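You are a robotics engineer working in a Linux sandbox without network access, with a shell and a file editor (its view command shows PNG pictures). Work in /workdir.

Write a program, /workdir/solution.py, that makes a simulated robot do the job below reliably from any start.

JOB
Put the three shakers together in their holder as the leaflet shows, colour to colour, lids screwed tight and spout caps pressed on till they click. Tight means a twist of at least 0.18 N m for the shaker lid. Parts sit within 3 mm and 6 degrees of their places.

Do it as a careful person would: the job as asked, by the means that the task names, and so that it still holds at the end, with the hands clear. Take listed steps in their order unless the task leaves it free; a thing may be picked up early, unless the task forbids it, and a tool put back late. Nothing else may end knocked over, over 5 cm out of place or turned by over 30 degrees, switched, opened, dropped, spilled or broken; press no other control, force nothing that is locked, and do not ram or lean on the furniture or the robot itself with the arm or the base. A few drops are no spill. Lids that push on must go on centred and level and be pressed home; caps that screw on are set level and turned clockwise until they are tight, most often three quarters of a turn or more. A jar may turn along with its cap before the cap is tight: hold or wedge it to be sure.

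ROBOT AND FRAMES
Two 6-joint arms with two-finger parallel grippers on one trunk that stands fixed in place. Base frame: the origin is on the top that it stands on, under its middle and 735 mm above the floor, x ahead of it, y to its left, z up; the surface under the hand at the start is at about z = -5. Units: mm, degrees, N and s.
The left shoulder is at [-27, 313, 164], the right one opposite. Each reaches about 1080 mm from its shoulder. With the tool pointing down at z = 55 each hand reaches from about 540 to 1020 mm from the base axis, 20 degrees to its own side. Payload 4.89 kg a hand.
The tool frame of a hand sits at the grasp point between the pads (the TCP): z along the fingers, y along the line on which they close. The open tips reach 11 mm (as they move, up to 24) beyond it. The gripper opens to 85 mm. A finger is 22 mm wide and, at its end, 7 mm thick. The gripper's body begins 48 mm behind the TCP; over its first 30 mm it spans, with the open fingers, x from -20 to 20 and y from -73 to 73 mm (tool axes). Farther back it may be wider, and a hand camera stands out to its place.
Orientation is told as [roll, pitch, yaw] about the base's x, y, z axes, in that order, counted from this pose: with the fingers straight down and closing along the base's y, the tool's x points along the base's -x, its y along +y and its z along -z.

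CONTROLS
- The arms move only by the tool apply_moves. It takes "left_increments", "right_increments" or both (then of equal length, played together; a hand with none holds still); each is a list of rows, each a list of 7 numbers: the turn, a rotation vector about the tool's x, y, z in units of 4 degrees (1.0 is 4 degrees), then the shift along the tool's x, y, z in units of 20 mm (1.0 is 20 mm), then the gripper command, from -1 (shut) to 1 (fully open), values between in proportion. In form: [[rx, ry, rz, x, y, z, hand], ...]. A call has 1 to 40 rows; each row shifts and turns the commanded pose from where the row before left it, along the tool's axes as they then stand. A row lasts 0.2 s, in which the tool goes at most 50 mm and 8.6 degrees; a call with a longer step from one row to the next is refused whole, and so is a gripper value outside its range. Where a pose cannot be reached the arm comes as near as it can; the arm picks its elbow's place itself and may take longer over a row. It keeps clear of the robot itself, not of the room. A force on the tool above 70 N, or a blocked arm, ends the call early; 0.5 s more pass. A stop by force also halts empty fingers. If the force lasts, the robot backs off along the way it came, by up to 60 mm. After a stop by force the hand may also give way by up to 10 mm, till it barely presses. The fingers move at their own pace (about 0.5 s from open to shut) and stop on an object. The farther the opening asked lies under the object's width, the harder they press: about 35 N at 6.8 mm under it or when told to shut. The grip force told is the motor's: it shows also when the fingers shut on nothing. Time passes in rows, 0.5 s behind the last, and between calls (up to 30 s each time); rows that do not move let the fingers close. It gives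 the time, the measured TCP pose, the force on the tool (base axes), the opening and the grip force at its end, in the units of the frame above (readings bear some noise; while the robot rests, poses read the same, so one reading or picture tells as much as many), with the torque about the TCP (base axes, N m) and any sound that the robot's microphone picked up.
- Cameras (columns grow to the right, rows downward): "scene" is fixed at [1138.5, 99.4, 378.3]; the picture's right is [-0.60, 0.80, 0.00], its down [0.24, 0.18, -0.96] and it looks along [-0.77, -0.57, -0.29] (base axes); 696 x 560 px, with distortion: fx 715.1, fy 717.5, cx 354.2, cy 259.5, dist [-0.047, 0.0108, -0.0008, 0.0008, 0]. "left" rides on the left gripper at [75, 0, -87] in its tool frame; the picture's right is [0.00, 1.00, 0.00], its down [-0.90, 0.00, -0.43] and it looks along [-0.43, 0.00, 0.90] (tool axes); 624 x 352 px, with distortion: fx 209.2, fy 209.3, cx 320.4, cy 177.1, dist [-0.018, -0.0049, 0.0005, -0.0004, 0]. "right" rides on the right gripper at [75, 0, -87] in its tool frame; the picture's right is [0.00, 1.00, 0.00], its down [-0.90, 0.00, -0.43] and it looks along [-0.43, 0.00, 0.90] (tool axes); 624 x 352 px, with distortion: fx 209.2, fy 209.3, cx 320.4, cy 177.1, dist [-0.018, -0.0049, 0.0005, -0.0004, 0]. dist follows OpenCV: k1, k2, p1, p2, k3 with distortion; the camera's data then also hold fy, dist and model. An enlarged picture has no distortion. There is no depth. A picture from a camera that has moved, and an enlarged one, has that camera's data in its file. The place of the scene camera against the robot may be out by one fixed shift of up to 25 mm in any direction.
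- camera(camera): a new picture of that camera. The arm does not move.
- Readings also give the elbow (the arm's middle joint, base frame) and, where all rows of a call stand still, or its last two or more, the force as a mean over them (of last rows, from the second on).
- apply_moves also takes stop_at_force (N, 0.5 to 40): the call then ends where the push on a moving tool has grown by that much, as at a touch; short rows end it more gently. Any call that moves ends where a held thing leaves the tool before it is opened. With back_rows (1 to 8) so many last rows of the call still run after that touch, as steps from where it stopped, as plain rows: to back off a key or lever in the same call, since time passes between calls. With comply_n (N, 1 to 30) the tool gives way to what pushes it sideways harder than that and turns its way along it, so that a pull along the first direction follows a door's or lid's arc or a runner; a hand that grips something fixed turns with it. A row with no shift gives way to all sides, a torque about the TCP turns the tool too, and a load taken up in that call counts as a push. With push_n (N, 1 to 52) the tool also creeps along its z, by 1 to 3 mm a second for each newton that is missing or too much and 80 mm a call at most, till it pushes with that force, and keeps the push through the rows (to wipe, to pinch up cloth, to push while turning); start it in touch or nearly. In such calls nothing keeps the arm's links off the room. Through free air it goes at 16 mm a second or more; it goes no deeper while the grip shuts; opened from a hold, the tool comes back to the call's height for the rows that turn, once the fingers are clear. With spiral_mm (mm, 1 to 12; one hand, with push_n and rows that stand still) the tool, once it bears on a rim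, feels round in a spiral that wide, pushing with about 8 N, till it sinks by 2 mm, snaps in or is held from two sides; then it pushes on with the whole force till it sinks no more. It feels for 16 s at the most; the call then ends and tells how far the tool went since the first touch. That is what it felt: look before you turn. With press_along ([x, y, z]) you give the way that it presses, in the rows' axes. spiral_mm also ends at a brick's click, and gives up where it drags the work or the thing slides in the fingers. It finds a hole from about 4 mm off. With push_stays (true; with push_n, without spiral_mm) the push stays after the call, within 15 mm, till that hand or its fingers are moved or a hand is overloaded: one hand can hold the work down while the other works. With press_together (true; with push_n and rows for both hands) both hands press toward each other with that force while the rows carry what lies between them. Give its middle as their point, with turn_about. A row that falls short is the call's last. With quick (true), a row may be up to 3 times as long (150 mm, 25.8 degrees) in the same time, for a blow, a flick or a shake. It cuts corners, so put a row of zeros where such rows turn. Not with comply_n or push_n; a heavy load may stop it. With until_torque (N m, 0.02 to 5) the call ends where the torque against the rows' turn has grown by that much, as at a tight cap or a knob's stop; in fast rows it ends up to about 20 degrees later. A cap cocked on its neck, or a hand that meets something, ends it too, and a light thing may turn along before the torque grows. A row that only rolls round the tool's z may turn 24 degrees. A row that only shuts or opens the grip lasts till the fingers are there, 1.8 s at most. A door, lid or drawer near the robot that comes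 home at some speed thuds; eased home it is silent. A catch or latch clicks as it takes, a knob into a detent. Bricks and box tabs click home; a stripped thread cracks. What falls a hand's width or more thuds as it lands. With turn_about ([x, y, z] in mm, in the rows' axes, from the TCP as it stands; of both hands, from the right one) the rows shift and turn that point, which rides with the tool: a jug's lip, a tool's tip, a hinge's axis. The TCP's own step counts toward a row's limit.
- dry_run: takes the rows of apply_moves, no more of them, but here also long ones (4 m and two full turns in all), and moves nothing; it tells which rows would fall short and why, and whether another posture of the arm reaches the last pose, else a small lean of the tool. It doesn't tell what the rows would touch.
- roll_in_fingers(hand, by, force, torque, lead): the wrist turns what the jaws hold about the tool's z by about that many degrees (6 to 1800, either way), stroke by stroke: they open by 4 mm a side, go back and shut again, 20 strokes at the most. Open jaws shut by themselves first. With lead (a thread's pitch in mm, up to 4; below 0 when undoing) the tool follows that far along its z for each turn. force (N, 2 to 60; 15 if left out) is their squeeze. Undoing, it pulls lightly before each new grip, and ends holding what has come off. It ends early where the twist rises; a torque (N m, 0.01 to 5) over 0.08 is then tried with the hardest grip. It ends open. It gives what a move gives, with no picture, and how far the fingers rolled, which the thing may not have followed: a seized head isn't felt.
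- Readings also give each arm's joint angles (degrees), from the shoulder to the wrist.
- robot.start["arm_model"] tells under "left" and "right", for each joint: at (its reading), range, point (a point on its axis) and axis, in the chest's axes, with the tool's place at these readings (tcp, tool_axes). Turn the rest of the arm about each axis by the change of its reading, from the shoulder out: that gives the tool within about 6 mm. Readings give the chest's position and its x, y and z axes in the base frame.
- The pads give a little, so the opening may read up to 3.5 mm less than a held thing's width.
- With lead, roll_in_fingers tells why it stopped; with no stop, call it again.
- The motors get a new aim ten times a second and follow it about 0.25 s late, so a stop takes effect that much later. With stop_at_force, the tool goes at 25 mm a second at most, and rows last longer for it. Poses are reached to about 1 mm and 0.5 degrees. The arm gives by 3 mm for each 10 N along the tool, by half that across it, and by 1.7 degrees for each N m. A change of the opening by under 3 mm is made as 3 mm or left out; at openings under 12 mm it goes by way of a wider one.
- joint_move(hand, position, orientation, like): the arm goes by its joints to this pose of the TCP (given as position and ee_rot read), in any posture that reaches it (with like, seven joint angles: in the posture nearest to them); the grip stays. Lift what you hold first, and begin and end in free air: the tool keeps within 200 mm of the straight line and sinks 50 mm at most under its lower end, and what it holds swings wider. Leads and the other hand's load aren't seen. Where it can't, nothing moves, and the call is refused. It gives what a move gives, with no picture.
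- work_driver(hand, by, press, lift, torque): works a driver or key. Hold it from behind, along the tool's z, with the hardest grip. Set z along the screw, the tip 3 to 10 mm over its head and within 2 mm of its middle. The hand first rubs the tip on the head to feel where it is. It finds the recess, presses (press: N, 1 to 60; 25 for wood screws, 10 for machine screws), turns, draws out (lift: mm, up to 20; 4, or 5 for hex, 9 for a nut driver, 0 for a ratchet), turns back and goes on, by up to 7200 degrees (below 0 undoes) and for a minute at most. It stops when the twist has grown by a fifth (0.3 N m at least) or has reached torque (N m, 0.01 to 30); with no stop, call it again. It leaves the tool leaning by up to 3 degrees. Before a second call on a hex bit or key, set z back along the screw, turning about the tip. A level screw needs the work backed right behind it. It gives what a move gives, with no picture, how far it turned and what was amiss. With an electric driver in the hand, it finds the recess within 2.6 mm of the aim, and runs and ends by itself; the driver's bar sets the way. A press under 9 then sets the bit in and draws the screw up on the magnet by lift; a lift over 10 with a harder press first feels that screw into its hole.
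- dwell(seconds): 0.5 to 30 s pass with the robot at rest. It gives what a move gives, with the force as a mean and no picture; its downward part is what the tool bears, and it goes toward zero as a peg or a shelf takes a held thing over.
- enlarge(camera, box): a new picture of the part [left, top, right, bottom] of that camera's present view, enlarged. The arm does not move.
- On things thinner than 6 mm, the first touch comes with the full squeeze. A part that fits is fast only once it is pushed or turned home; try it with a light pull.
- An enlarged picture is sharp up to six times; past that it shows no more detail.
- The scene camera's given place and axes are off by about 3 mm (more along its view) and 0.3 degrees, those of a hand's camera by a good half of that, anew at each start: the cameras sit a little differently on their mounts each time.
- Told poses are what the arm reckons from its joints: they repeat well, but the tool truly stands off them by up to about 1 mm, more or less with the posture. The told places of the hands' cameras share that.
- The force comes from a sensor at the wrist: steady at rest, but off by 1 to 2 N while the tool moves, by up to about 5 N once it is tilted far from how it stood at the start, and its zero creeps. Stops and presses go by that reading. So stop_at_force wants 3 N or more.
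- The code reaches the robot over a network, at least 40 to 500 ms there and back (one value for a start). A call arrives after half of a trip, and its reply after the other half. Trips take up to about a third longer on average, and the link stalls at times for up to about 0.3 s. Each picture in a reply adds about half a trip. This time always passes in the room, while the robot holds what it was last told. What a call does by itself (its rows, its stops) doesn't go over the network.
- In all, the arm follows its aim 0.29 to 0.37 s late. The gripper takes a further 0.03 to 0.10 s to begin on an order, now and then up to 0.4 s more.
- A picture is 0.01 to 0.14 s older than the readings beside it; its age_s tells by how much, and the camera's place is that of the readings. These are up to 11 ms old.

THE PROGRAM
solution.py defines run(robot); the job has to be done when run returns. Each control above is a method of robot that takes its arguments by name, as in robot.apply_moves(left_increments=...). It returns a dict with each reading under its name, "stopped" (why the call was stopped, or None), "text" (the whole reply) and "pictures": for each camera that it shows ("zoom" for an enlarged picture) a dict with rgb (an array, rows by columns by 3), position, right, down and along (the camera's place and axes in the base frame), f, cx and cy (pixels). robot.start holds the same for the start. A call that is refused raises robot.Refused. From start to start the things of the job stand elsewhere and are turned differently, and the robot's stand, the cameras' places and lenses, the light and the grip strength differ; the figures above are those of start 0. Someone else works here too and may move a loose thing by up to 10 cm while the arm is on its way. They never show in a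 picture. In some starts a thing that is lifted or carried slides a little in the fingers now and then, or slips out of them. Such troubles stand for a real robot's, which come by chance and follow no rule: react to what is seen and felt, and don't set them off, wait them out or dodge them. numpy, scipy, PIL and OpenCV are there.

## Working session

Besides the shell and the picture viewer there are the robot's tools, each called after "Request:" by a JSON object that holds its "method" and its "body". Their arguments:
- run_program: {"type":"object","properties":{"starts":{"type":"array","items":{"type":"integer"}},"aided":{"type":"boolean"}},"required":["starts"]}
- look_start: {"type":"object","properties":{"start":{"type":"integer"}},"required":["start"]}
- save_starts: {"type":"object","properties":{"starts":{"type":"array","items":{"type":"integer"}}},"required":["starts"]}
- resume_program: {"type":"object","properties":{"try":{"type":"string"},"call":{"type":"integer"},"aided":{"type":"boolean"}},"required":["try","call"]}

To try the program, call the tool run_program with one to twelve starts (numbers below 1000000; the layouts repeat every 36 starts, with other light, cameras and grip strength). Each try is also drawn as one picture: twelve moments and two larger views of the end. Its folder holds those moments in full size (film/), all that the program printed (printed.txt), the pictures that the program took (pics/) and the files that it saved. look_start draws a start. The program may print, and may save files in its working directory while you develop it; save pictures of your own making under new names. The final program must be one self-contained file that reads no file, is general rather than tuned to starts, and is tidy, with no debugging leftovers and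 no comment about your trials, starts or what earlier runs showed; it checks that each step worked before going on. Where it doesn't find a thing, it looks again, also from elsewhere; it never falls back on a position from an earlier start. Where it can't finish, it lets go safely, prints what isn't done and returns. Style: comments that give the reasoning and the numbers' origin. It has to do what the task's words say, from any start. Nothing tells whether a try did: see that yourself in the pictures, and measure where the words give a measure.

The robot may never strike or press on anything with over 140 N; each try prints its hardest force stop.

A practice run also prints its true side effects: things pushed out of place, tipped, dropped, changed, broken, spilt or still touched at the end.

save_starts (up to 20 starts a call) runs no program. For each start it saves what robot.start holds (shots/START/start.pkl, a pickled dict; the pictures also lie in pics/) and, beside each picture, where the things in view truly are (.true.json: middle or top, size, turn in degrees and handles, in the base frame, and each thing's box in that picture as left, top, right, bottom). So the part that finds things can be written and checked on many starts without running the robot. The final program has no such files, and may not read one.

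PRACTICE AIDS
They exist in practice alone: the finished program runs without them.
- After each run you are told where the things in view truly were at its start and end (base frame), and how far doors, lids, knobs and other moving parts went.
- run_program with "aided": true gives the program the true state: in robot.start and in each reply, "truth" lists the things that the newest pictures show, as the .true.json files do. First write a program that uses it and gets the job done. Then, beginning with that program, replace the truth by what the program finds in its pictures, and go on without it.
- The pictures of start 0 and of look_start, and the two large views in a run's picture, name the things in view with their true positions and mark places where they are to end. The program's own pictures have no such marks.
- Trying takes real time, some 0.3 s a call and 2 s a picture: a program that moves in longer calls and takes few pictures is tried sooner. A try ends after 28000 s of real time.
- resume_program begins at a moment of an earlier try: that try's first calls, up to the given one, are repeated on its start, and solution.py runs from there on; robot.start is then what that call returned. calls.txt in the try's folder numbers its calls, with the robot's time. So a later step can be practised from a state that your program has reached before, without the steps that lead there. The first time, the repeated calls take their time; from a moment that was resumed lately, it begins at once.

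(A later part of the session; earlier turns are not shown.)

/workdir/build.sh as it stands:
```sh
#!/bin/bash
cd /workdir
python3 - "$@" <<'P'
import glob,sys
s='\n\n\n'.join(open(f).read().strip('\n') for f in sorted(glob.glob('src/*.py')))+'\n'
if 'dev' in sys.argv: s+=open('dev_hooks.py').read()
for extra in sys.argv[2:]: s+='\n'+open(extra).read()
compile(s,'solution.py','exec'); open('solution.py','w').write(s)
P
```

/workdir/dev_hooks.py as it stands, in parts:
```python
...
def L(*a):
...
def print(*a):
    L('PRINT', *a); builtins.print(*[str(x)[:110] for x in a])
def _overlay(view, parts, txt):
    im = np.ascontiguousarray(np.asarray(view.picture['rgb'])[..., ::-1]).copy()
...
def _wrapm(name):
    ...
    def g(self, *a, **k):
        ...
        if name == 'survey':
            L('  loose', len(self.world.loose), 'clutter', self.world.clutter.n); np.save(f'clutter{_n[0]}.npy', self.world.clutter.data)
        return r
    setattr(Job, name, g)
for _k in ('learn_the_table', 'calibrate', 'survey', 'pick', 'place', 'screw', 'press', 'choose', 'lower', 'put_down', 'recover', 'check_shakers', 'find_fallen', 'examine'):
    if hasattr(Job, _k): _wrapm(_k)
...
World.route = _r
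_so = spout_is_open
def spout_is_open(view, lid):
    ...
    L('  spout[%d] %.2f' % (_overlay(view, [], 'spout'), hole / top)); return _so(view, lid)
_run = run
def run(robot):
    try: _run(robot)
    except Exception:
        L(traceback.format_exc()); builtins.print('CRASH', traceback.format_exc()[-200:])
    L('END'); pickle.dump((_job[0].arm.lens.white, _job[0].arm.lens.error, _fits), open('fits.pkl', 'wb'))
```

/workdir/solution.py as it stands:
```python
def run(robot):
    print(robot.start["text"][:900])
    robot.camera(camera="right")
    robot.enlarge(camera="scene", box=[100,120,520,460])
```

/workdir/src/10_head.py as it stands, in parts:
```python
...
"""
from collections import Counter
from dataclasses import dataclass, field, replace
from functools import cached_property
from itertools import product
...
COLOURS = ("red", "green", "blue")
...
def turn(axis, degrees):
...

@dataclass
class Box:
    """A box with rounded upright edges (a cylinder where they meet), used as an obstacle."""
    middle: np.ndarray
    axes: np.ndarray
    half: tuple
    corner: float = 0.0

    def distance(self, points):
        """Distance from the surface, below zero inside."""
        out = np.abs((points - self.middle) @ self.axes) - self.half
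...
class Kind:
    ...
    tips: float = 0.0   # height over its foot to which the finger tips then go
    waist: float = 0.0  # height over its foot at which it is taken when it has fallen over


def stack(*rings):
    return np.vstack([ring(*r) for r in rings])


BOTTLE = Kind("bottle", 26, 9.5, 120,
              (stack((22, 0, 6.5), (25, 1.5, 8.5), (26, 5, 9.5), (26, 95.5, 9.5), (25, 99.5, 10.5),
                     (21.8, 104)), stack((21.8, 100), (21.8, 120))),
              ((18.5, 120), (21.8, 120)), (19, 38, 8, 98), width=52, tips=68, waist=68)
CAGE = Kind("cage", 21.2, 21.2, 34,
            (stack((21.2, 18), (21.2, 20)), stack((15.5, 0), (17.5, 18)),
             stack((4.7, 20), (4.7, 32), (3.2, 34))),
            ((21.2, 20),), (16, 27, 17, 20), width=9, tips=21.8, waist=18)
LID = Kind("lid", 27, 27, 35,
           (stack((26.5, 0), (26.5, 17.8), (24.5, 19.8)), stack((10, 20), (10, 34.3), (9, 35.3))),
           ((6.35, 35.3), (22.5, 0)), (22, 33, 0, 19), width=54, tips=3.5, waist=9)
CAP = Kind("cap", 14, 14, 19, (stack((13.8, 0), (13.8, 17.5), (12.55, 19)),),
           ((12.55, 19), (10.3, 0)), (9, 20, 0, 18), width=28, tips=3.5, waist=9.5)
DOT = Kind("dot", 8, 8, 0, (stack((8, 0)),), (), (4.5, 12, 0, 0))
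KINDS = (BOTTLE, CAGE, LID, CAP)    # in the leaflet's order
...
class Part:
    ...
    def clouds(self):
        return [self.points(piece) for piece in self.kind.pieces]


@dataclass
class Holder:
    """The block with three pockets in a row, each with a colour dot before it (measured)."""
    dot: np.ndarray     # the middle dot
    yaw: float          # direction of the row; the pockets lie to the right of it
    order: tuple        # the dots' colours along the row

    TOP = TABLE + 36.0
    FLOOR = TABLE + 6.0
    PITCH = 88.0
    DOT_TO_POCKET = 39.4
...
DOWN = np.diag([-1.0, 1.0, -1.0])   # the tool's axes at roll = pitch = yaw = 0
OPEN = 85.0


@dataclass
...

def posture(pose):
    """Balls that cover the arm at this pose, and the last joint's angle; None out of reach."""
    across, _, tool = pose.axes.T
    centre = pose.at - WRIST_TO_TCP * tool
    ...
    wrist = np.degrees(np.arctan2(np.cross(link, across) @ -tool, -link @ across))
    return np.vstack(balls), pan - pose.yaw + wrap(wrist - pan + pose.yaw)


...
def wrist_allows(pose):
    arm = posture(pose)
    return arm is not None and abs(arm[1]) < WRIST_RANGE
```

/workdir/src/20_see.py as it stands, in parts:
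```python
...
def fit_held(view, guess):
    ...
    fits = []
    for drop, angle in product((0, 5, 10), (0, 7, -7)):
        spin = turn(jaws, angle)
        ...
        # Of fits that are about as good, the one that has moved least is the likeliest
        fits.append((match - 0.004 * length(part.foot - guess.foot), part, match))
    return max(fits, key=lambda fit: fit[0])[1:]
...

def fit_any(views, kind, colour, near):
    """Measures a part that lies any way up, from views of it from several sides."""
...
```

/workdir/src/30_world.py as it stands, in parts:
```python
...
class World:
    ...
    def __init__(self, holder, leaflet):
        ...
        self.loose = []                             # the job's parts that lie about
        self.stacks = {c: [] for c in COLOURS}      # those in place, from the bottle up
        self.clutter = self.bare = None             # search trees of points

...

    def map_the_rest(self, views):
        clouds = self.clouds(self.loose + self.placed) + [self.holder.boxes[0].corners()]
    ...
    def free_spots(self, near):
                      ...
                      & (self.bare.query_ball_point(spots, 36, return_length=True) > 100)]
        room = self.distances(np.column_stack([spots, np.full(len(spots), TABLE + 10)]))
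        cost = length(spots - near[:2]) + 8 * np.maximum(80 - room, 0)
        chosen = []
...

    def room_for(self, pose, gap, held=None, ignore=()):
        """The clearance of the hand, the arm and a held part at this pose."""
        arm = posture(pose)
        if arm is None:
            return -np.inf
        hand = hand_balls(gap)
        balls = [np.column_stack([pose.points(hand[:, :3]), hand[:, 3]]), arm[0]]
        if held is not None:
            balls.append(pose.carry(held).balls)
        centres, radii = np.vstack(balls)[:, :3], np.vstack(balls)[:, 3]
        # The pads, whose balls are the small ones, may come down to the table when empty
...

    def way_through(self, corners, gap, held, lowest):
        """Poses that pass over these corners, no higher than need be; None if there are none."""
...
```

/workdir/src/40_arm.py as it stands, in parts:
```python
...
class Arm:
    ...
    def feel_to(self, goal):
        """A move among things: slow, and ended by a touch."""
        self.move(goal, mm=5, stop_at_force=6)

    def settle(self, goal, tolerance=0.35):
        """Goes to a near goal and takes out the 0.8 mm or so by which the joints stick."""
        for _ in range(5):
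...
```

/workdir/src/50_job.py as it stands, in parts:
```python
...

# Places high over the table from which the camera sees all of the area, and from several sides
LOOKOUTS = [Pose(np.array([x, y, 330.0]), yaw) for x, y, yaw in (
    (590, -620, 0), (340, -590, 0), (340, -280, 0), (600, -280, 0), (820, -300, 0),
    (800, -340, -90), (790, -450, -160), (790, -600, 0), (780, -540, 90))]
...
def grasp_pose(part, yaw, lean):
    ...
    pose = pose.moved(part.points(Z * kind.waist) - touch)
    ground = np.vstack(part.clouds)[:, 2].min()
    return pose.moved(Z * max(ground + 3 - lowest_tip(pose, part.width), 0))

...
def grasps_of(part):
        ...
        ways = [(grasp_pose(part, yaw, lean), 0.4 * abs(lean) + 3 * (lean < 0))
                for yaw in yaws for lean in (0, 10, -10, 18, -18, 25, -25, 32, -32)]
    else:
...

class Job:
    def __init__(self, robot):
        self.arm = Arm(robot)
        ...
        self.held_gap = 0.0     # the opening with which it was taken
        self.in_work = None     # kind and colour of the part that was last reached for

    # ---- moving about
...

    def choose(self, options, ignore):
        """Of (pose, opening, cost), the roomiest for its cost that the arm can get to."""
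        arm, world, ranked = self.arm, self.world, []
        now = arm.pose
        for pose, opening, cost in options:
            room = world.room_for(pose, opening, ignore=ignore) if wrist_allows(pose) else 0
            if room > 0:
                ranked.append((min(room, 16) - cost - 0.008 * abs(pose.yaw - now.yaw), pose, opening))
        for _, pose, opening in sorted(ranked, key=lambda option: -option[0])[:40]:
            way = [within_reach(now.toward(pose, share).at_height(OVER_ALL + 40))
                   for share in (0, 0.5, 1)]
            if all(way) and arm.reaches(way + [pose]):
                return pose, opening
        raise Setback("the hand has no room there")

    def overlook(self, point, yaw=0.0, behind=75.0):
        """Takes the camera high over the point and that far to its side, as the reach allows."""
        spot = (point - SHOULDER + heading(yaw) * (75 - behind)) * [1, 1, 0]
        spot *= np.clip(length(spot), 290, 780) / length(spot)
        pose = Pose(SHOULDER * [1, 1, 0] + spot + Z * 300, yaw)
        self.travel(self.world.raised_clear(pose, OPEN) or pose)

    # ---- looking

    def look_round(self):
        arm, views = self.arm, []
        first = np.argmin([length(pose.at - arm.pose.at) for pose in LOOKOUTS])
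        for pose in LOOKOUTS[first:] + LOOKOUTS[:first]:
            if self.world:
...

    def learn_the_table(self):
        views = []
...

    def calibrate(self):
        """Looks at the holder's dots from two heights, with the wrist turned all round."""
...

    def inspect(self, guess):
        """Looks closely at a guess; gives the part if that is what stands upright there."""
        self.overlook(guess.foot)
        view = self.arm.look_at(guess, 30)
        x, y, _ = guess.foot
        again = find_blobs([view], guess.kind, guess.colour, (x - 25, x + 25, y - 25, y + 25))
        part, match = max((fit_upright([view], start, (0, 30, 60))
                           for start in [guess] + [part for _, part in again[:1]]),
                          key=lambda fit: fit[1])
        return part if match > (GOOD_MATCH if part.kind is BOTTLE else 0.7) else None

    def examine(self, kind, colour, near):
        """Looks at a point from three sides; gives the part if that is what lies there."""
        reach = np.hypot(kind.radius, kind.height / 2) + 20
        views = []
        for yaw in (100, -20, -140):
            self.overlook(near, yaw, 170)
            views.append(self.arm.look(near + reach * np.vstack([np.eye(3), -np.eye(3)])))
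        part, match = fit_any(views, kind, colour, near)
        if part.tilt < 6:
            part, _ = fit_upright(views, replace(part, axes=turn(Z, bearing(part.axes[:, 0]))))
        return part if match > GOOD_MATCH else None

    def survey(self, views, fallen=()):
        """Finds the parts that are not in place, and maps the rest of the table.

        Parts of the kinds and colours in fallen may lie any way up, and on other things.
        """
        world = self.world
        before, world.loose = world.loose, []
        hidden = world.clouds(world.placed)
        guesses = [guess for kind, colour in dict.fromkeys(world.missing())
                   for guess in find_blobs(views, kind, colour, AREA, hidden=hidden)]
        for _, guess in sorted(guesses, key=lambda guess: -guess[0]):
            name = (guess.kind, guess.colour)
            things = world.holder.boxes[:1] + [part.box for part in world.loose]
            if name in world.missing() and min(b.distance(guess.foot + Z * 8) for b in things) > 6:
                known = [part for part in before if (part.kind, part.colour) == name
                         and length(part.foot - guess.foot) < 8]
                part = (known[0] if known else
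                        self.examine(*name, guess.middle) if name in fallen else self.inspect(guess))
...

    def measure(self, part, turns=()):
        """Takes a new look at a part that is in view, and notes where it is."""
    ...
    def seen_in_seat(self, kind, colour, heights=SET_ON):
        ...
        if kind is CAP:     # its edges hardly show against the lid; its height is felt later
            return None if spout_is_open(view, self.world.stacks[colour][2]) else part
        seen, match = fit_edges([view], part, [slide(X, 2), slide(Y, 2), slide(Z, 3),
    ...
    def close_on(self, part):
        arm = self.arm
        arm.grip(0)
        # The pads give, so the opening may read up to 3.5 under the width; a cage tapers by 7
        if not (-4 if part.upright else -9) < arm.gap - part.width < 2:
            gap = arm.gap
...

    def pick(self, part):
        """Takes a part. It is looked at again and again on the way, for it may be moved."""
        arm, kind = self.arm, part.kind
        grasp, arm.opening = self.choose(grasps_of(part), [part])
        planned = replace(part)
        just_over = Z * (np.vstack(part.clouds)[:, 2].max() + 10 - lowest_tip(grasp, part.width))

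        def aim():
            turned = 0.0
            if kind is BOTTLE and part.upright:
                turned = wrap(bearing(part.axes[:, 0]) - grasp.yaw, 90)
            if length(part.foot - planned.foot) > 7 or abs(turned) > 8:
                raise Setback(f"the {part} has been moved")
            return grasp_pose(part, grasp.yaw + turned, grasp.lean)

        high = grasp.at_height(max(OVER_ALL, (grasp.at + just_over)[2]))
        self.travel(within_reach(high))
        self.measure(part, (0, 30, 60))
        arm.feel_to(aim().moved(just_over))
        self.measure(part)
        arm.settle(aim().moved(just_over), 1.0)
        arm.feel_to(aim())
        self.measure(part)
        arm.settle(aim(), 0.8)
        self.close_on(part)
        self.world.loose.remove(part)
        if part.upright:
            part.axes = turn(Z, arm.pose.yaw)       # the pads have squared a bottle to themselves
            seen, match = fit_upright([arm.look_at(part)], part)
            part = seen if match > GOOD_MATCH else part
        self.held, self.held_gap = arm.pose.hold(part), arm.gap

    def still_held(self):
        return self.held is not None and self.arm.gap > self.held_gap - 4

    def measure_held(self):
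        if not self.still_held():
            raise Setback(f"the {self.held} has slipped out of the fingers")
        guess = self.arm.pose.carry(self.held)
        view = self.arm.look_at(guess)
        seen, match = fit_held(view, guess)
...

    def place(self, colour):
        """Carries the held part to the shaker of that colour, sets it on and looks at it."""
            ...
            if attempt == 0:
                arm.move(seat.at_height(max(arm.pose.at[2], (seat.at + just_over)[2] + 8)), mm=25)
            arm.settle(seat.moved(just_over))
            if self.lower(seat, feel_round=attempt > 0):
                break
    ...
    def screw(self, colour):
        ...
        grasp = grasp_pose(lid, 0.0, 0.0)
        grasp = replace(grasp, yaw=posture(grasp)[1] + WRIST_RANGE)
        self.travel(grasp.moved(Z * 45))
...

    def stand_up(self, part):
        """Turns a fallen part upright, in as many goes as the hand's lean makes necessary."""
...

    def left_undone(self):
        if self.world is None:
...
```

```bash
cd /workdir && cp -r src src_v2 && python3 - <<'P'
def sub(f, pairs):
    s=open(f).read()
    for a,b in pairs:
        assert s.count(a)==1,(f,a[:60],s.count(a))
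        s=s.replace(a,b)
    open(f,'w').write(s)
def between(f,a,b,new):
    s=open(f).read(); i=s.index(a); j=s.index(b,i) if b else len(s)
    open(f,'w').write(s[:i]+new+s[j:])

sub('src/10_head.py',[
("""    waist: float = 0.0  # height over its foot at which it is taken when it has fallen over
""","""    waist: float = 0.0  # height over its foot at which it is taken when it has fallen over
    rests: tuple = ()   # the tilts at which it can lie on something level

    @property
    def slide(self):
        \"\"\"How far it can slide down and still have 20 mm of itself between the pads.\"\"\"
        return max(self.height - self.tips - 20, 0)
"""),
("((18.5, 120), (21.8, 120)), (19, 38, 8, 98), width=52, tips=68, waist=68)",
 "((18.5, 120), (21.8, 120)), (19, 38, 8, 98),\n              width=52, tips=68, waist=68, rests=(0, 90, 180))"),
("width=9, tips=21.8, waist=18)","width=9, tips=21.8, waist=18, rests=(0, 72.4, 143))"),
("((6.35, 35.3), (22.5, 0)), (22, 33, 0, 19), width=54, tips=3.5, waist=9)",
 "((6.35, 35.3), (22.5, 0)), (22, 33, 0, 19),\n           width=54, tips=3.5, waist=9, rests=(0, 90, 135, 180))"),
("((12.55, 19), (10.3, 0)), (9, 20, 0, 18), width=28, tips=3.5, waist=9.5)",
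 "((12.55, 19), (10.3, 0)), (9, 20, 0, 18),\n           width=28, tips=3.5, waist=9.5, rests=(0, 90, 180))"),
("""        return [self.points(piece) for piece in self.kind.pieces]
""","""        return [self.points(piece) for piece in self.kind.pieces]

    @property
    def bottom(self):
        return np.vstack(self.clouds)[:, 2].min()

    @property
    def top(self):
        return np.vstack(self.clouds)[:, 2].max()

    def moved(self, shift):
        return replace(self, foot=self.foot + shift)
"""),
("""def posture(pose):
    \"\"\"Balls that cover the arm at this pose, and the last joint's angle; None out of reach.\"\"\"
""","""@dataclass
class Posture:
    balls: np.ndarray       # (x, y, z, radius) over the forearm and the wrist
    housing: np.ndarray     # the same over the shoulder's housing, which juts out sideways
    wrist: float            # the last joint's angle


def posture(pose):
    \"\"\"How the arm stands at this pose; None out of reach.\"\"\"
"""),
("""    return np.vstack(balls), pan - pose.yaw + wrap(wrist - pan + pose.yaw)
""","""    housing = np.array([[*(SHOULDER + side * out), 62] for out in (80, 120, 160)])
    return Posture(np.vstack(balls), housing, pan - pose.yaw + wrap(wrist - pan + pose.yaw))
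"""),
("abs(arm[1]) < WRIST_RANGE","abs(arm.wrist) < WRIST_RANGE"),
])

sub('src/20_see.py',[
("for drop, angle in product((0, 5, 10), (0, 7, -7)):","for drop, angle in product(np.arange(0, guess.kind.slide + 11, 5), (0, 7, -7)):"),
("fits.append((match - 0.004 * length(part.foot - guess.foot), part, match))","fits.append((match - 0.004 * min(length(part.foot - guess.foot), 12), part, match))"),
])
between('src/20_see.py','def fit_any(','def calibrate(','''def rough_poses(views, kind, colour, middle, tilt):
    """Poses of that tilt round about the middle, as (score, part). As from afar, the colour
    should lie just inside the outline and not just outside."""
    shifts = grid(*[(-7.5, -4.5, -1.5, 1.5, 4.5, 7.5)] * 3)
    count = int(np.sin(np.radians(tilt)) * (48 if kind is BOTTLE else 20)) + 1
    yaws = (0, 30, 60) if kind is BOTTLE and count == 1 else np.arange(count) * 360 / count
    poses = []
    for yaw in yaws:
        axes = turn(Z, yaw) @ turn(Y, tilt)
        part = Part(kind, colour, middle - axes[:, 2] * kind.height / 2, axes)
        scores = np.zeros(len(shifts))
        for view in views:
            own, normals, is_outline = outline(view, part)
            moves = view.project(middle + shifts) - view.project(middle)
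            pixels = view.project(part.points(own[is_outline][::4])) + moves[:, None]
            out = normals[is_outline][::4] * 2.2 * view.pixels_per_mm(middle)
            mask = view.mask(colour)
            scores += (view.read(mask, pixels - out) - view.read(mask, pixels + out)).mean(1)
        poses.append((scores.max(), part.moved(shifts[scores.argmax()])))
    return poses


def best_unlike(poses, count):
    """The best few of (score, part) whose axes differ by 25 degrees or more."""
    chosen = []
    for _, part in sorted(poses, key=lambda pose: -pose[0]):
        if len(chosen) < count and all(part.axes[:, 2] @ c.axes[:, 2] < 0.9 for c in chosen):
            chosen.append(part)
    return chosen


def hollowness(view, part, radius, z):
    """How much darker a circle on the part is just inside than just outside: 0 for a plain
    face, about 0.5 for the mouth of a hole."""
    inside, rim = (view.read(view.rgb.max(-1), view.project(part.points(ring(radius + step, z))))
                   for step in (-1.6, 1.6))
    return float(1 - np.median((inside + 1) / (rim + 1)))


def right_way_round(views, cap):
    """A cap has the same outline either way round; its open end is the dark one."""
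    votes = 0.0
    for view, (z, outward) in product(views, ((0, -1), (CAP.height, 1))):
        sight = view.eye - cap.middle
        facing = max(outward * cap.axes[:, 2] @ sight / length(sight) - 0.15, 0)
        votes -= outward * facing * (hollowness(view, cap, CAP.creases[1][0], z) - 0.15)
    return cap if votes > 0 else replace(cap, foot=cap.points(Z * CAP.height),
                                         axes=cap.axes @ turn(X, 180))


def fit_any(views, kind, colour, near):
    """Measures a part that lies any way up, from views of it from several sides.

    Most likely it rests on the table in one of its few ways. That it lies on something else, or
    leans on it, is believed only if that matches clearly better.
    """
    middle = middle_of_colour(views, colour, near, np.hypot(kind.radius, kind.height / 2) + 4)
    tilts = {*kind.rests, 22, 45, 70, 112, 138, 160}
    rough = {tilt: rough_poses(views, kind, colour, middle, tilt) for tilt in tilts}
    reaches = (6, 4, 3, 2, 1.2, 0.9)
    fits = []
    for tilt in kind.rests:
        level = [slide(X, 4), slide(Y, 4)] + [swing(Z, 12)] * (kind is BOTTLE or tilt % 180 > 0)
        for start in best_unlike(rough[tilt], 2):
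            fits.append((0.12, *fit_edges(views, start.moved(Z * (TABLE - start.bottom)), level,
                                          reaches)))
            fits.append((0.06, *fit_edges(views, start, level + [slide(Z, 4)], reaches)))
    for start in best_unlike(sum(rough.values(), []), 6):
        spins = [swing(axis, 12) for axis in start.axes.T[:3 if kind is BOTTLE else 2]]
        fits.append((0.0, *fit_edges(views, start, [slide(a, 4) for a in np.eye(3)] + spins,
                                     reaches)))
    _, part, match = max((fit for fit in fits if fit[1].bottom > TABLE - 3),
                         key=lambda fit: fit[0] + fit[2])
    return (right_way_round(views, part) if kind is CAP else part), match


''')

sub('src/30_world.py',[
("""        self.stacks = {c: [] for c in COLOURS}      # those in place, from the bottle up
""","""        self.suspects = []                          # seen from afar, not yet looked at
        self.stacks = {c: [] for c in COLOURS}      # those in place, from the bottle up
"""),
("""    def map_the_rest(self, views):""","""    def when_finished(self):
        \"\"\"The table as it will be, with three whole shakers and nothing lying about.\"\"\"
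        world = copy(self)
        world.loose = []
        whole = replace(BOTTLE, radius=LID.radius, height=147)
        world.stacks = {c: [Part(whole, c, self.holder.pocket_of(c), turn(Z, self.holder.yaw))]
                        for c in COLOURS}
        return world

    def map_the_rest(self, views):"""),
("""        room = self.distances(np.column_stack([spots, np.full(len(spots), TABLE + 10)]))
""","""        points = np.column_stack([spots, np.full(len(spots), TABLE + 10)])
        # The hand needs 45 more beside the holder, where the shakers will stand
        room = np.minimum(self.distances(points), self.holder.boxes[0].distance(points) - 45)
"""),
("""    def room_for(self, pose, gap, held=None, ignore=()):
        \"\"\"The clearance of the hand, the arm and a held part at this pose.\"\"\"
        arm = posture(pose)
        if arm is None:
            return -np.inf
        hand = hand_balls(gap)
        balls = [np.column_stack([pose.points(hand[:, :3]), hand[:, 3]]), arm[0]]
        if held is not None:
            balls.append(pose.carry(held).balls)
""","""    def in_sight(self, eye, point, radius):
        \"\"\"Whether nothing known stands between the eye and a ball.\"\"\"
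        ray = np.linspace(point, eye, 30)
        return self.distances(ray[ray[:, 2] > point[2] + 1.5 * radius]).min() > 0.7 * radius

    def allows(self, arm):
        \"\"\"Whether the shoulder's housing, which hangs lower than a bottle's top, is clear.\"\"\"
        return arm is not None and all(
            (part.box.distance(arm.housing[:, :3]) - arm.housing[:, 3]).min() > 3
            for part in self.loose + self.suspects if part.kind is BOTTLE)

    def room_for(self, pose, gap, held=None, ignore=()):
        \"\"\"The clearance of the hand, the arm and a held part, which may slide, at this pose.\"\"\"
        arm = posture(pose)
        if not self.allows(arm):
            return -np.inf
        hand = hand_balls(gap)
        balls = [np.column_stack([pose.points(hand[:, :3]), hand[:, 3]]), arm.balls]
        if held is not None:
            balls += [pose.carry(held).moved(-Z * slid).balls for slid in (0, held.kind.slide)]
"""),
("""    def way_through(self""","""    def vantage(self, pose):
        \"\"\"A pose near this one that the open hand can take, or None. It is swung to the left
        round the shoulder if a bottle stands in the housing's way.\"\"\"
        spot = (pose.at - SHOULDER) * [1, 1, 0]
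        spot *= np.clip(length(spot), 290, 780) / length(spot)
        for swung in range(0, 60, 5):
            at = SHOULDER * [1, 1, 0] + turn(Z, swung) @ spot + Z * pose.at[2]
            clear = self.raised_clear(replace(pose, at=at), OPEN)
            if clear and wrist_allows(clear):
                return clear
        return None

    def way_through(self"""),
])
sub('src/10_head.py',[("from collections import Counter\n","from collections import Counter\nfrom copy import copy\n")])

J='src/50_job.py'
sub(J,[
("""# Places high over the table from which the camera sees all of the area, and from several sides
""","""# Places high over the table from which the camera sees all of the area, and from several sides.
# At none of them does the shoulder's housing swing over the table.
"""),
("(340, -590, 0)","(470, -560, 90)"),
("""    ground = np.vstack(part.clouds)[:, 2].min()
    return pose.moved(Z * max(ground + 3 - lowest_tip(pose, part.width), 0))""",
"""    return pose.moved(Z * max(max(part.bottom, TABLE) + 3 - lowest_tip(pose, part.width), 0))"""),
("for lean in (0, 10, -10, 18, -18, 25, -25, 32, -32)]","for lean in (0, 10, -10, 18, -18, 25, -25, 32, -32, 40)]"),
("        self.in_work = None     # kind and colour of the part that was last reached for\n","        self.rounds = 0         # how often the table has been looked over\n"),
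("posture(grasp)[1] + WRIST_RANGE","posture(grasp).wrist + WRIST_RANGE"),
("""            return None if spout_is_open(view, self.world.stacks[colour][2]) else part""",
"""            spout = hollowness(view, self.world.stacks[colour][2], *LID.creases[0])
            return part if spout < 0.25 else None"""),
("""        arm.grip(0)
        self.travel(pose.moved(Z * 16))""","""        arm.grip(0)
        arm.sounds.clear()
        self.travel(pose.moved(Z * 16))"""),
])
between(J,'class Job:','    def __init__','''def ranked(world, options, ignore, yaw=0.0):
    """Of (pose, opening, cost), those with room for the hand, also on its way down, as
    (merit, pose, opening) with the best first. The hand's balls overstate it by some 3 mm."""
    def rank(options, heights):
        merits = []
        for pose, opening, cost in options:
            way = [pose] + [within_reach(pose.moved(Z * height)) for height in heights]
            room = min(world.room_for(p, opening, ignore=ignore) for p in way)
            if room > -3:
                merit = min(room, 16) - cost - 0.008 * abs(pose.yaw - yaw) - 10 * (room < 2)
                merits.append((merit, pose, opening, cost))
        return sorted(merits, key=lambda option: -option[0])

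    best = rank([option for option in options if wrist_allows(option[0])], ())[:60]
    return [option[:3] for option in rank([option[1:] for option in best], (25, 50, 90))]


class Job:
''')
between(J,'    def choose(self','    def learn_the_table','''    def choose(self, options, ignore):
        """Of (pose, opening, cost), the roomiest for its cost that the arm can get to."""
        now = self.arm.pose
        for _, pose, opening in ranked(self.world, options, ignore, now.yaw):
            way = [within_reach(now.toward(pose, share).at_height(OVER_ALL + 40))
                   for share in (0, 0.5, 1)]
            if all(way) and self.arm.reaches(way + [pose]):
                return pose, opening
        raise Setback("the hand has no room there")

    # ---- looking

    def look_round(self):
        """Pictures of the whole table; each time from somewhat other places."""
        arm, views = self.arm, []
        shift = heading(137 * self.rounds) * 50 * (self.rounds > 0)
        self.rounds += 1
        first = np.argmin([length(pose.at - arm.pose.at) for pose in LOOKOUTS])
        for pose in LOOKOUTS[first:] + LOOKOUTS[:first]:
            if self.world:
                self.travel(self.world.vantage(pose.moved(shift)) or arm.pose)
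            else:
                pose = within_reach(pose.moved(shift))
                arm.move(arm.pose.at_height(max(arm.pose.at[2], pose.at[2])), pose)
            views.append(arm.look())
        return views

''')
between(J,'    def inspect(self','    def measure(self','''    def inspect(self, guess):
        """Looks closely at a guess; gives the part if that is what stands upright there."""
        self.travel(self.world.vantage(Pose(guess.foot, 0.0).at_height(300)) or self.arm.pose)
        view = self.arm.look_at(guess, 30)
        x, y, _ = guess.foot
        again = find_blobs([view], guess.kind, guess.colour, (x - 25, x + 25, y - 25, y + 25))
        part, match = max((fit_upright([view], start, (0, 30, 60))
                           for start in [guess] + [part for _, part in again[:1]]),
                          key=lambda fit: fit[1])
        return part if match > (GOOD_MATCH if part.kind is BOTTLE else 0.7) else None

    def examine(self, kind, colour, near):
        """Looks at a point from three sides, as slantwise as what stands round it allows;
        gives the part if that is what lies there."""
        world, views = self.world, []
        reach = np.hypot(kind.radius, kind.height / 2) + 25
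        for side in bearing(near - SHOULDER) + np.array([95, -20, -135]):
            for behind, aside in product((200, 130, 60), (0, 30, -30)):
                # The camera rides 75 behind the TCP
                at = near + heading(side + aside) * (75 - behind)
                pose = world.vantage(Pose(at, side + aside).at_height(near[2] + 200))
                if pose and world.in_sight(pose.points(CAMERA), near, kind.radius):
                    break
            self.travel(pose or self.arm.pose)
            views.append(self.arm.look(near + reach * np.vstack([np.eye(3), -np.eye(3)])))
        part, match = fit_any(views, kind, colour, near)
        return part if match > GOOD_MATCH else None

    def survey(self, views, any_way_up=False):
        """Finds the parts that are not in place, and maps the rest of the table."""
        world = self.world
        before, world.loose = world.loose, []
        hidden = world.clouds(world.placed)
        guesses = [guess for kind, colour in dict.fromkeys(world.missing())
                   for guess in find_blobs(views, kind, colour, AREA, hidden=hidden)]
        world.suspects = [guess for _, guess in sorted(guesses, key=lambda guess: -guess[0])]
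        # What shows where it was needs no second look; that comes when it is picked
        for part in before:
            if any((guess.kind, guess.colour) == (part.kind, part.colour)
                   and length(guess.foot - part.foot) < 10 for guess in world.suspects):
                world.loose.append(part)
        for guess in world.suspects:
            name = (guess.kind, guess.colour)
            things = world.holder.boxes[:1] + [part.box for part in world.loose]
            if name in world.missing() and min(b.distance(guess.foot + Z * 8) for b in things) > 6:
                part = self.examine(*name, guess.middle) if any_way_up else self.inspect(guess)
                world.loose += [part] if part else []
        for name in world.missing() if any_way_up else ():
            self.find_fallen(views, *name)
        world.suspects = []
        world.map_the_rest(views)

    def find_fallen(self, views, kind, colour):
        """Examines the best patches of the colour that nothing known accounts for."""
        world = self.world
        hidden = world.clouds(world.loose + world.placed)
        hidden += [world.holder.dot_of(c) + ring(10, 0) for c in COLOURS]
        size = min(kind.radius, kind.height / 2)
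        lump = replace(kind, blob=(size / 2, np.hypot(kind.radius, kind.height / 2) + 6, 0, 0))
        spots = [spot for z in (TABLE, Holder.TOP, Holder.FLOOR + BOTTLE.height)
                 for spot in find_blobs(views, lump, colour, AREA, z + size, hidden)]
        for _, spot in sorted(spots, key=lambda spot: -spot[0])[:3]:
            part = self.examine(kind, colour, spot.foot)
            if part:
                world.loose.append(part)
                return

''')
sub('src/10_head.py',[("OPEN = 85.0\n","OPEN = 85.0\nCAMERA = (75, 0, -87)               # in the tool's frame\n")])
between(J,'    def pick(self','    def place(self','''    def pick(self, part):
        """Takes a part. It is looked at again and again on the way, for it may be moved."""
        arm, kind = self.arm, part.kind
        grasp, arm.opening = self.choose(grasps_of(part), [part])
        planned = replace(part)
        just_over = Z * (part.top + 10 - lowest_tip(grasp, part.width))

        def aim():
            turned = 0.0
            if kind is BOTTLE and part.upright:
                turned = wrap(bearing(part.axes[:, 0]) - grasp.yaw, 90)
            if length(part.foot - planned.foot) > 7 or abs(turned) > 8:
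                raise Setback(f"the {part} has been moved")
            return grasp_pose(part, grasp.yaw + turned, grasp.lean)

        self.travel(within_reach(grasp.at_height(max(OVER_ALL, (grasp.at + just_over)[2]))))
        self.world.loose.remove(part)
        self.measure(part, (0, 30, 60))
        arm.feel_to(aim().moved(just_over))
        self.measure(part)
        arm.settle(aim().moved(just_over), 1.0)
        arm.feel_to(aim())
        self.measure(part)
        arm.settle(aim(), 0.8)
        self.close_on(part)
        if part.upright:
            part.axes = turn(Z, arm.pose.yaw)       # the pads have squared a bottle to themselves
            seen, match = fit_upright([arm.look_at(part)], part)
            part = seen if match > GOOD_MATCH else part
        self.held, self.held_gap = arm.pose.hold(part), arm.gap

    def check_grip(self):
        """The fingers close further if a part slips out, or slides to its neck or spout."""
        if self.arm.gap < self.held_gap - 4:
            raise Setback(f"the {self.held} has slipped")

    def measure_held(self):
        self.check_grip()
        guess = self.arm.pose.carry(self.held)
        view = self.arm.look_at(guess.moved(-Z * guess.kind.slide / 3))
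        seen, match = fit_held(view, guess)
        if match < GOOD_MATCH - 0.1:
            raise Setback(f"the {guess} does not show in the fingers as it was taken")
        self.held = view.hand.hold(seen)

    def let_go(self, opening):
        """Opens, and rises till the tips are 12 over the part."""
        arm = self.arm
        top = arm.pose.carry(self.held).top
        arm.grip(opening)
        self.held = None
        arm.move(arm.pose.moved(Z * (top + 12 - lowest_tip(arm.pose, opening))), mm=15)

    def put_down(self):
        """Sets the held part on a free bit of table, as nearly upright as the hand can turn it.
        Gives the place of its middle."""
        arm, world, held = self.arm, self.world, self.held
        upright = righting_lean(held)
        options = []
        for rank, spot in enumerate(world.free_spots(arm.pose.at)[:5]):
            for yaw, share in product(every(30), (1.0, 0.9, 0.75, 0.0)):
                lean = arm.pose.lean + share * (np.clip(upright, *LEANS) - arm.pose.lean)
                pose = Pose(np.zeros(3), yaw, lean)
                pose = pose.moved(spot - pose.carry(held).middle)
                low = min(pose.carry(held).bottom, lowest_tip(pose, arm.gap))
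                options.append((pose.moved(Z * (TABLE - low)), self.held_gap + 18,
                                0.6 * abs(upright - lean) + 2 * rank))
        seat, opening = self.choose(options, [])
        self.travel(world.raised_clear(seat, arm.gap, held) or seat.moved(Z * 60), 0.0)
        arm.through([seat.moved(-Z * 10)], 3, stop_at_force=4)
        self.let_go(opening)
        return seat.carry(held).middle

    def set_aside(self, part):
        """Moves a part to a free bit of table, righting it as far as can be in one go."""
        self.pick(part)
        self.measure_held()
        seen = self.examine(part.kind, part.colour, self.put_down())
        if seen is None:
            raise Setback(f"the {part} does not show where it was put down")
        self.world.loose.append(seen)
        return seen

    def make_room(self):
        """Sets aside the parts that the shakers would box in, as between holder and leaflet."""
        world = self.world

        def ease(table, part):
            return max([merit for merit, _, _ in ranked(table, grasps_of(part), [part])] + [-30])

        for part in list(world.loose):
            if part.kind is not BOTTLE and world.holder.boxes[0].distance(part.middle) < 70:
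                if ease(world.when_finished(), part) < min(6, ease(world, part) - 3):
                    self.set_aside(part)

''')
sub(J,[
("""                arm.move(seat.at_height(max(arm.pose.at[2], (seat.at + just_over)[2] + 8)), mm=25)
""","""                arm.move(seat.at_height(max(arm.pose.at[2], (seat.at + just_over)[2] + 8)), mm=25)
                arm.feel_to(seat.moved(just_over))
"""),
("""            if not self.still_held():
                raise Setback(f"the {self.held} has slipped out of the fingers")
            if arm.pose""","""            self.check_grip()
            if arm.pose"""),
])
between(J,'    def stand_up(self','    def left_undone','''    def candidates(self, colour):
        """The loose parts that could go on that shaker next."""
        kind = KINDS[min(len(self.world.stacks[colour]), len(KINDS) - 1)]
        return [part for part in self.world.loose
                if part.kind is kind and part.colour in (colour, "white")]

    def advance(self, colour):
        """Does the next step on the shaker of that colour."""
        world = self.world
        kind = KINDS[world.progress(colour)]
        if kind is BOTTLE:
            self.make_room()
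        if len(world.stacks[colour]) == world.progress(colour):
            part = min(self.candidates(colour), default=None,
                       key=lambda part: length(part.foot - self.arm.pose.at))
            if part is None:
                raise Setback(f"no {kind.name} was found for the {colour} shaker")
            # Each go turns a fallen part by a right angle at most
            for _ in range(4):
                part = part if part.upright else self.set_aside(part)
            if not part.upright:
                raise Setback(f"the {part} could not be stood up")
            self.pick(part)
            self.place(colour)
        if kind is LID:
            self.screw(colour)
        if kind is CAP:
            self.press(colour)

    def clear_the_hand(self):
        """Lets go safely of whatever is held, and rises."""
        arm = self.arm
        if self.held and arm.gap > 3:
            self.put_down()
        self.held = None
        arm.move(within_reach(arm.pose.at_height(max(arm.pose.at[2], OVER_ALL + 40))))
        arm.grip(OPEN)

    def recover(self):
        """After a setback: empties the hand, and finds out anew where everything is."""
        self.clear_the_hand()
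        self.check_shakers()
        self.survey(self.look_round(), any_way_up=True)

    def next_step(self, setbacks):
        """The earliest step that is left, as (number, colour). One that has failed waits for the
        others of its number; parts near the shoulder go first, as they hem the arm in."""
        def urgency(step):
            nearest = min([length((part.foot - SHOULDER)[:2]) for part in self.candidates(step[1])],
                          default=0)
            return step[0], setbacks[step], nearest

        steps = [(self.world.progress(colour), colour) for colour in COLOURS]
        return min((s for s in steps if setbacks[s] < MOST_SETBACKS), key=urgency, default=None)

    def do_all(self):
        """Works through the leaflet's steps, each for all three shakers, and looks at the
        shakers after each."""
        self.arm.park_the_left_hand()
        self.learn_the_table()
        self.calibrate()
        setbacks, checked = Counter(), 0
        unsure = bool(self.world.missing())
        while checked < len(KINDS) and (step := self.next_step(setbacks)):
            try:
                if unsure:
                    self.recover()
                elif step[0] > checked:
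                    before = self.left_undone()
                    self.check_shakers()
                    if self.left_undone() != before:
                        raise Setback("the shakers are not as they were left")
                    checked = step[0]
                else:
                    self.advance(step[1])
                unsure = False
            except (Setback, self.arm.robot.Refused) as why:
                print(f"Setback: {why}")
                setbacks[step] += 1
                unsure = True

''')
sub('src/40_arm.py',[
("""        \"\"\"A move among things: slow, and ended by a touch.\"\"\"
        self.move(goal, mm=5, stop_at_force=6)
""","""        \"\"\"A move among things: slow, and ended by a touch.\"\"\"
        self.through([goal], 5, stop_at_force=6)
        if length(self.pose.at - goal.at) > 4:
            raise Setback("the hand met something on its way down")
"""),
])
s=open('dev_hooks.py').read()
i=s.index('_so = spout_is_open'); j=s.index('_run = run')
s=s[:i]+'''_ho = hollowness
def hollowness(view, part, radius, z):
    r = _ho(view, part, radius, z)
    if sys._getframe(1).f_code.co_name == 'seen_in_seat': L('  spout[%d] %.2f' % (_overlay(view, [], 'spout'), r))
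    return r
_fa = fit_any; _anys = []
def fit_any(views, kind, colour, near):
    t = _time.process_time(); r = _fa(views, kind, colour, near); tr = [x for x in _truth[0] if x['name'].endswith(kind.name)]
    tr = min(tr, key=lambda x: length(np.array(x['centre']) - near), default=None)
    if tr: L('  TRUE', tr['centre'], 'tilt', tr['tilt'], 'err %.1f %.0f' % (length(r[0].middle - tr['centre']), r[0].tilt - tr['tilt']), 'cpu %.1f' % (_time.process_time() - t))
    _anys.append((_n[0], kind.name, colour, near, tr, [({k: x for k, x in v.picture.items() if k != 'rgb'}, cv2.imencode('.png', np.asarray(v.picture['rgb']))[1], v.hand.at, v.hand.angles, v.gap) for v in views]))
    return r
_truth = [[]]
class _Spy:
    def __init__(self, robot): self._r = robot
    def __getattr__(self, k):
        f = getattr(self._r, k)
        if k not in ('camera', 'enlarge'): return f
        def g(**a):
            r = f(**a); t = r.get('truth'); t = t.get('things', t) if isinstance(t, dict) else t
            if t: _truth[0] = t
            return r
        return g
'''+s[j:]
s=s.replace("try: _run(robot)","try: _run(_Spy(robot))")
s=s.replace("open('fits.pkl', 'wb'))","open('fits.pkl', 'wb')); pickle.dump((_job[0].arm.lens.white, _job[0].arm.lens.error, _anys), open('anys.pkl', 'wb'))")
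s=s.replace("'find_fallen', 'examine')","'find_fallen', 'examine', 'set_aside')")
s=s.replace("np.save(f'clutter{_n[0]}.npy', self.world.clutter.data)","np.save(f'clutter{_n[0]}.npy', self.world.clutter.data); L('  ', self.world.leaflet[:1] and self.world.leaflet[0].middle, self.world.leaflet[:1] and round(bearing(self.world.leaflet[0].axes[:, 0])))")
open('dev_hooks.py','w').write(s)
P
cat > drop.py <<'P'
# dev only: lets parts fall on the way, to test the recovery
_rng = [None]; _dropped = set(); _travel = Job.travel
def _t(self, goal, lowest=OVER_ALL):
    arm, held = self.arm, self.held
    if _rng[0] is None: _rng[0] = np.random.default_rng(int(abs(arm.lens.white[0]) * 1e6))
    rng = _rng[0]; who = sys._getframe(1).f_code.co_name
    if held is None or who != 'place' or (held.kind.name, held.colour, len(self.world.placed)) in _dropped: return _travel(self, goal, lowest)
    _dropped.add((held.kind.name, held.colour, len(self.world.placed)))
    if rng.random() > DROP[held.kind.name]: return _travel(self, goal, lowest)
    way = self.world.route(arm.pose, goal, arm.gap, held, lowest)
    last, path = arm.pose, []
    for pose in [way[0], *way]: path += last.steps_to(pose, 30); last = pose
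    k = int(rng.integers(2, max(min(len(path) - 1, 9), 3))); rows = arm.rows(path[:k + 2])
    for row in rows[k - 1:]: row[6] = 2 * (arm.gap + 12) / OPEN - 1
    arm.play(rows); L('DROP', held, 'foot', arm.pose.carry(held).foot); arm.grip(0)
    raise Setback('dropped on purpose')
Job.travel = _t
DROP = dict(bottle=.45, cage=.45, lid=.45, cap=.45)
P
./build.sh dev drop.py && python3 -c "
import time
from devview import *
h=Holder(np.array([565,-460,31.]),0.,('blue','green','red')); w=World(h,None); p=Part(CAP,'red',np.array([554,-562,-5.]))
t=time.time(); r=ranked(w,grasps_of(p),[p]); print(time.time()-t,r[0]); r=ranked(w.when_finished(),grasps_of(p),[p]); print(r[0])
print([round(bearing(posture(p).housing[0,:3]-SHOULDER)) for p in LOOKOUTS],[round(posture(p).wrist) for p in LOOKOUTS])
"
```

```text
0.48824191093444824 (np.float64(10.08000000000001), Pose(at=array([ 554.        , -562.        ,   22.12890163]), yaw=np.float64(-90.0), lean=0, roll=0.0), 46)
(np.float64(-1.1240383823112847), Pose(at=array([ 554.        , -567.7727609 ,   24.56385843]), yaw=np.float64(90.0), lean=-25, roll=0.0), 46)
[56, 53, 91, 91, 89, 86, 77, 66, 70] [-34, -127, 1, 1, -1, 86, 147, -24, -110]
```

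```bash
cd /workdir && python3 - <<'P'
s=open('dev_hooks.py').read()
s=s.replace("    L('PRINT', *a); builtins.print(*[str(x)[:110] for x in a])","    L('PRINT', *a)\n    if not str(a[0]).startswith('Setback'): builtins.print(*[str(x)[:110] for x in a])")
open('dev_hooks.py','w').write(s)
P
./build.sh dev drop.py
cat > summ.py <<'P'
import sys,glob,re,collections
for d in sorted(glob.glob(sys.argv[1]),key=lambda d:int(d.split('start')[-1])):
    L=open(d+'/log.txt').read().splitlines()
    c=collections.Counter(re.sub(r' in row \d+ \(right hand\)','',l.split('Setback: ')[1])[:60] for l in L if 'PRINT Setback' in l)
    fin=[l.split('PRINT ')[1] for l in L if 'PRINT' in l and 'Setback' not in l]
    print(d.split('start')[-1],L[-1].split()[0],'aside',sum('set_aside' in l for l in L),fin,dict(c))
P
```

```text
(no output)
```

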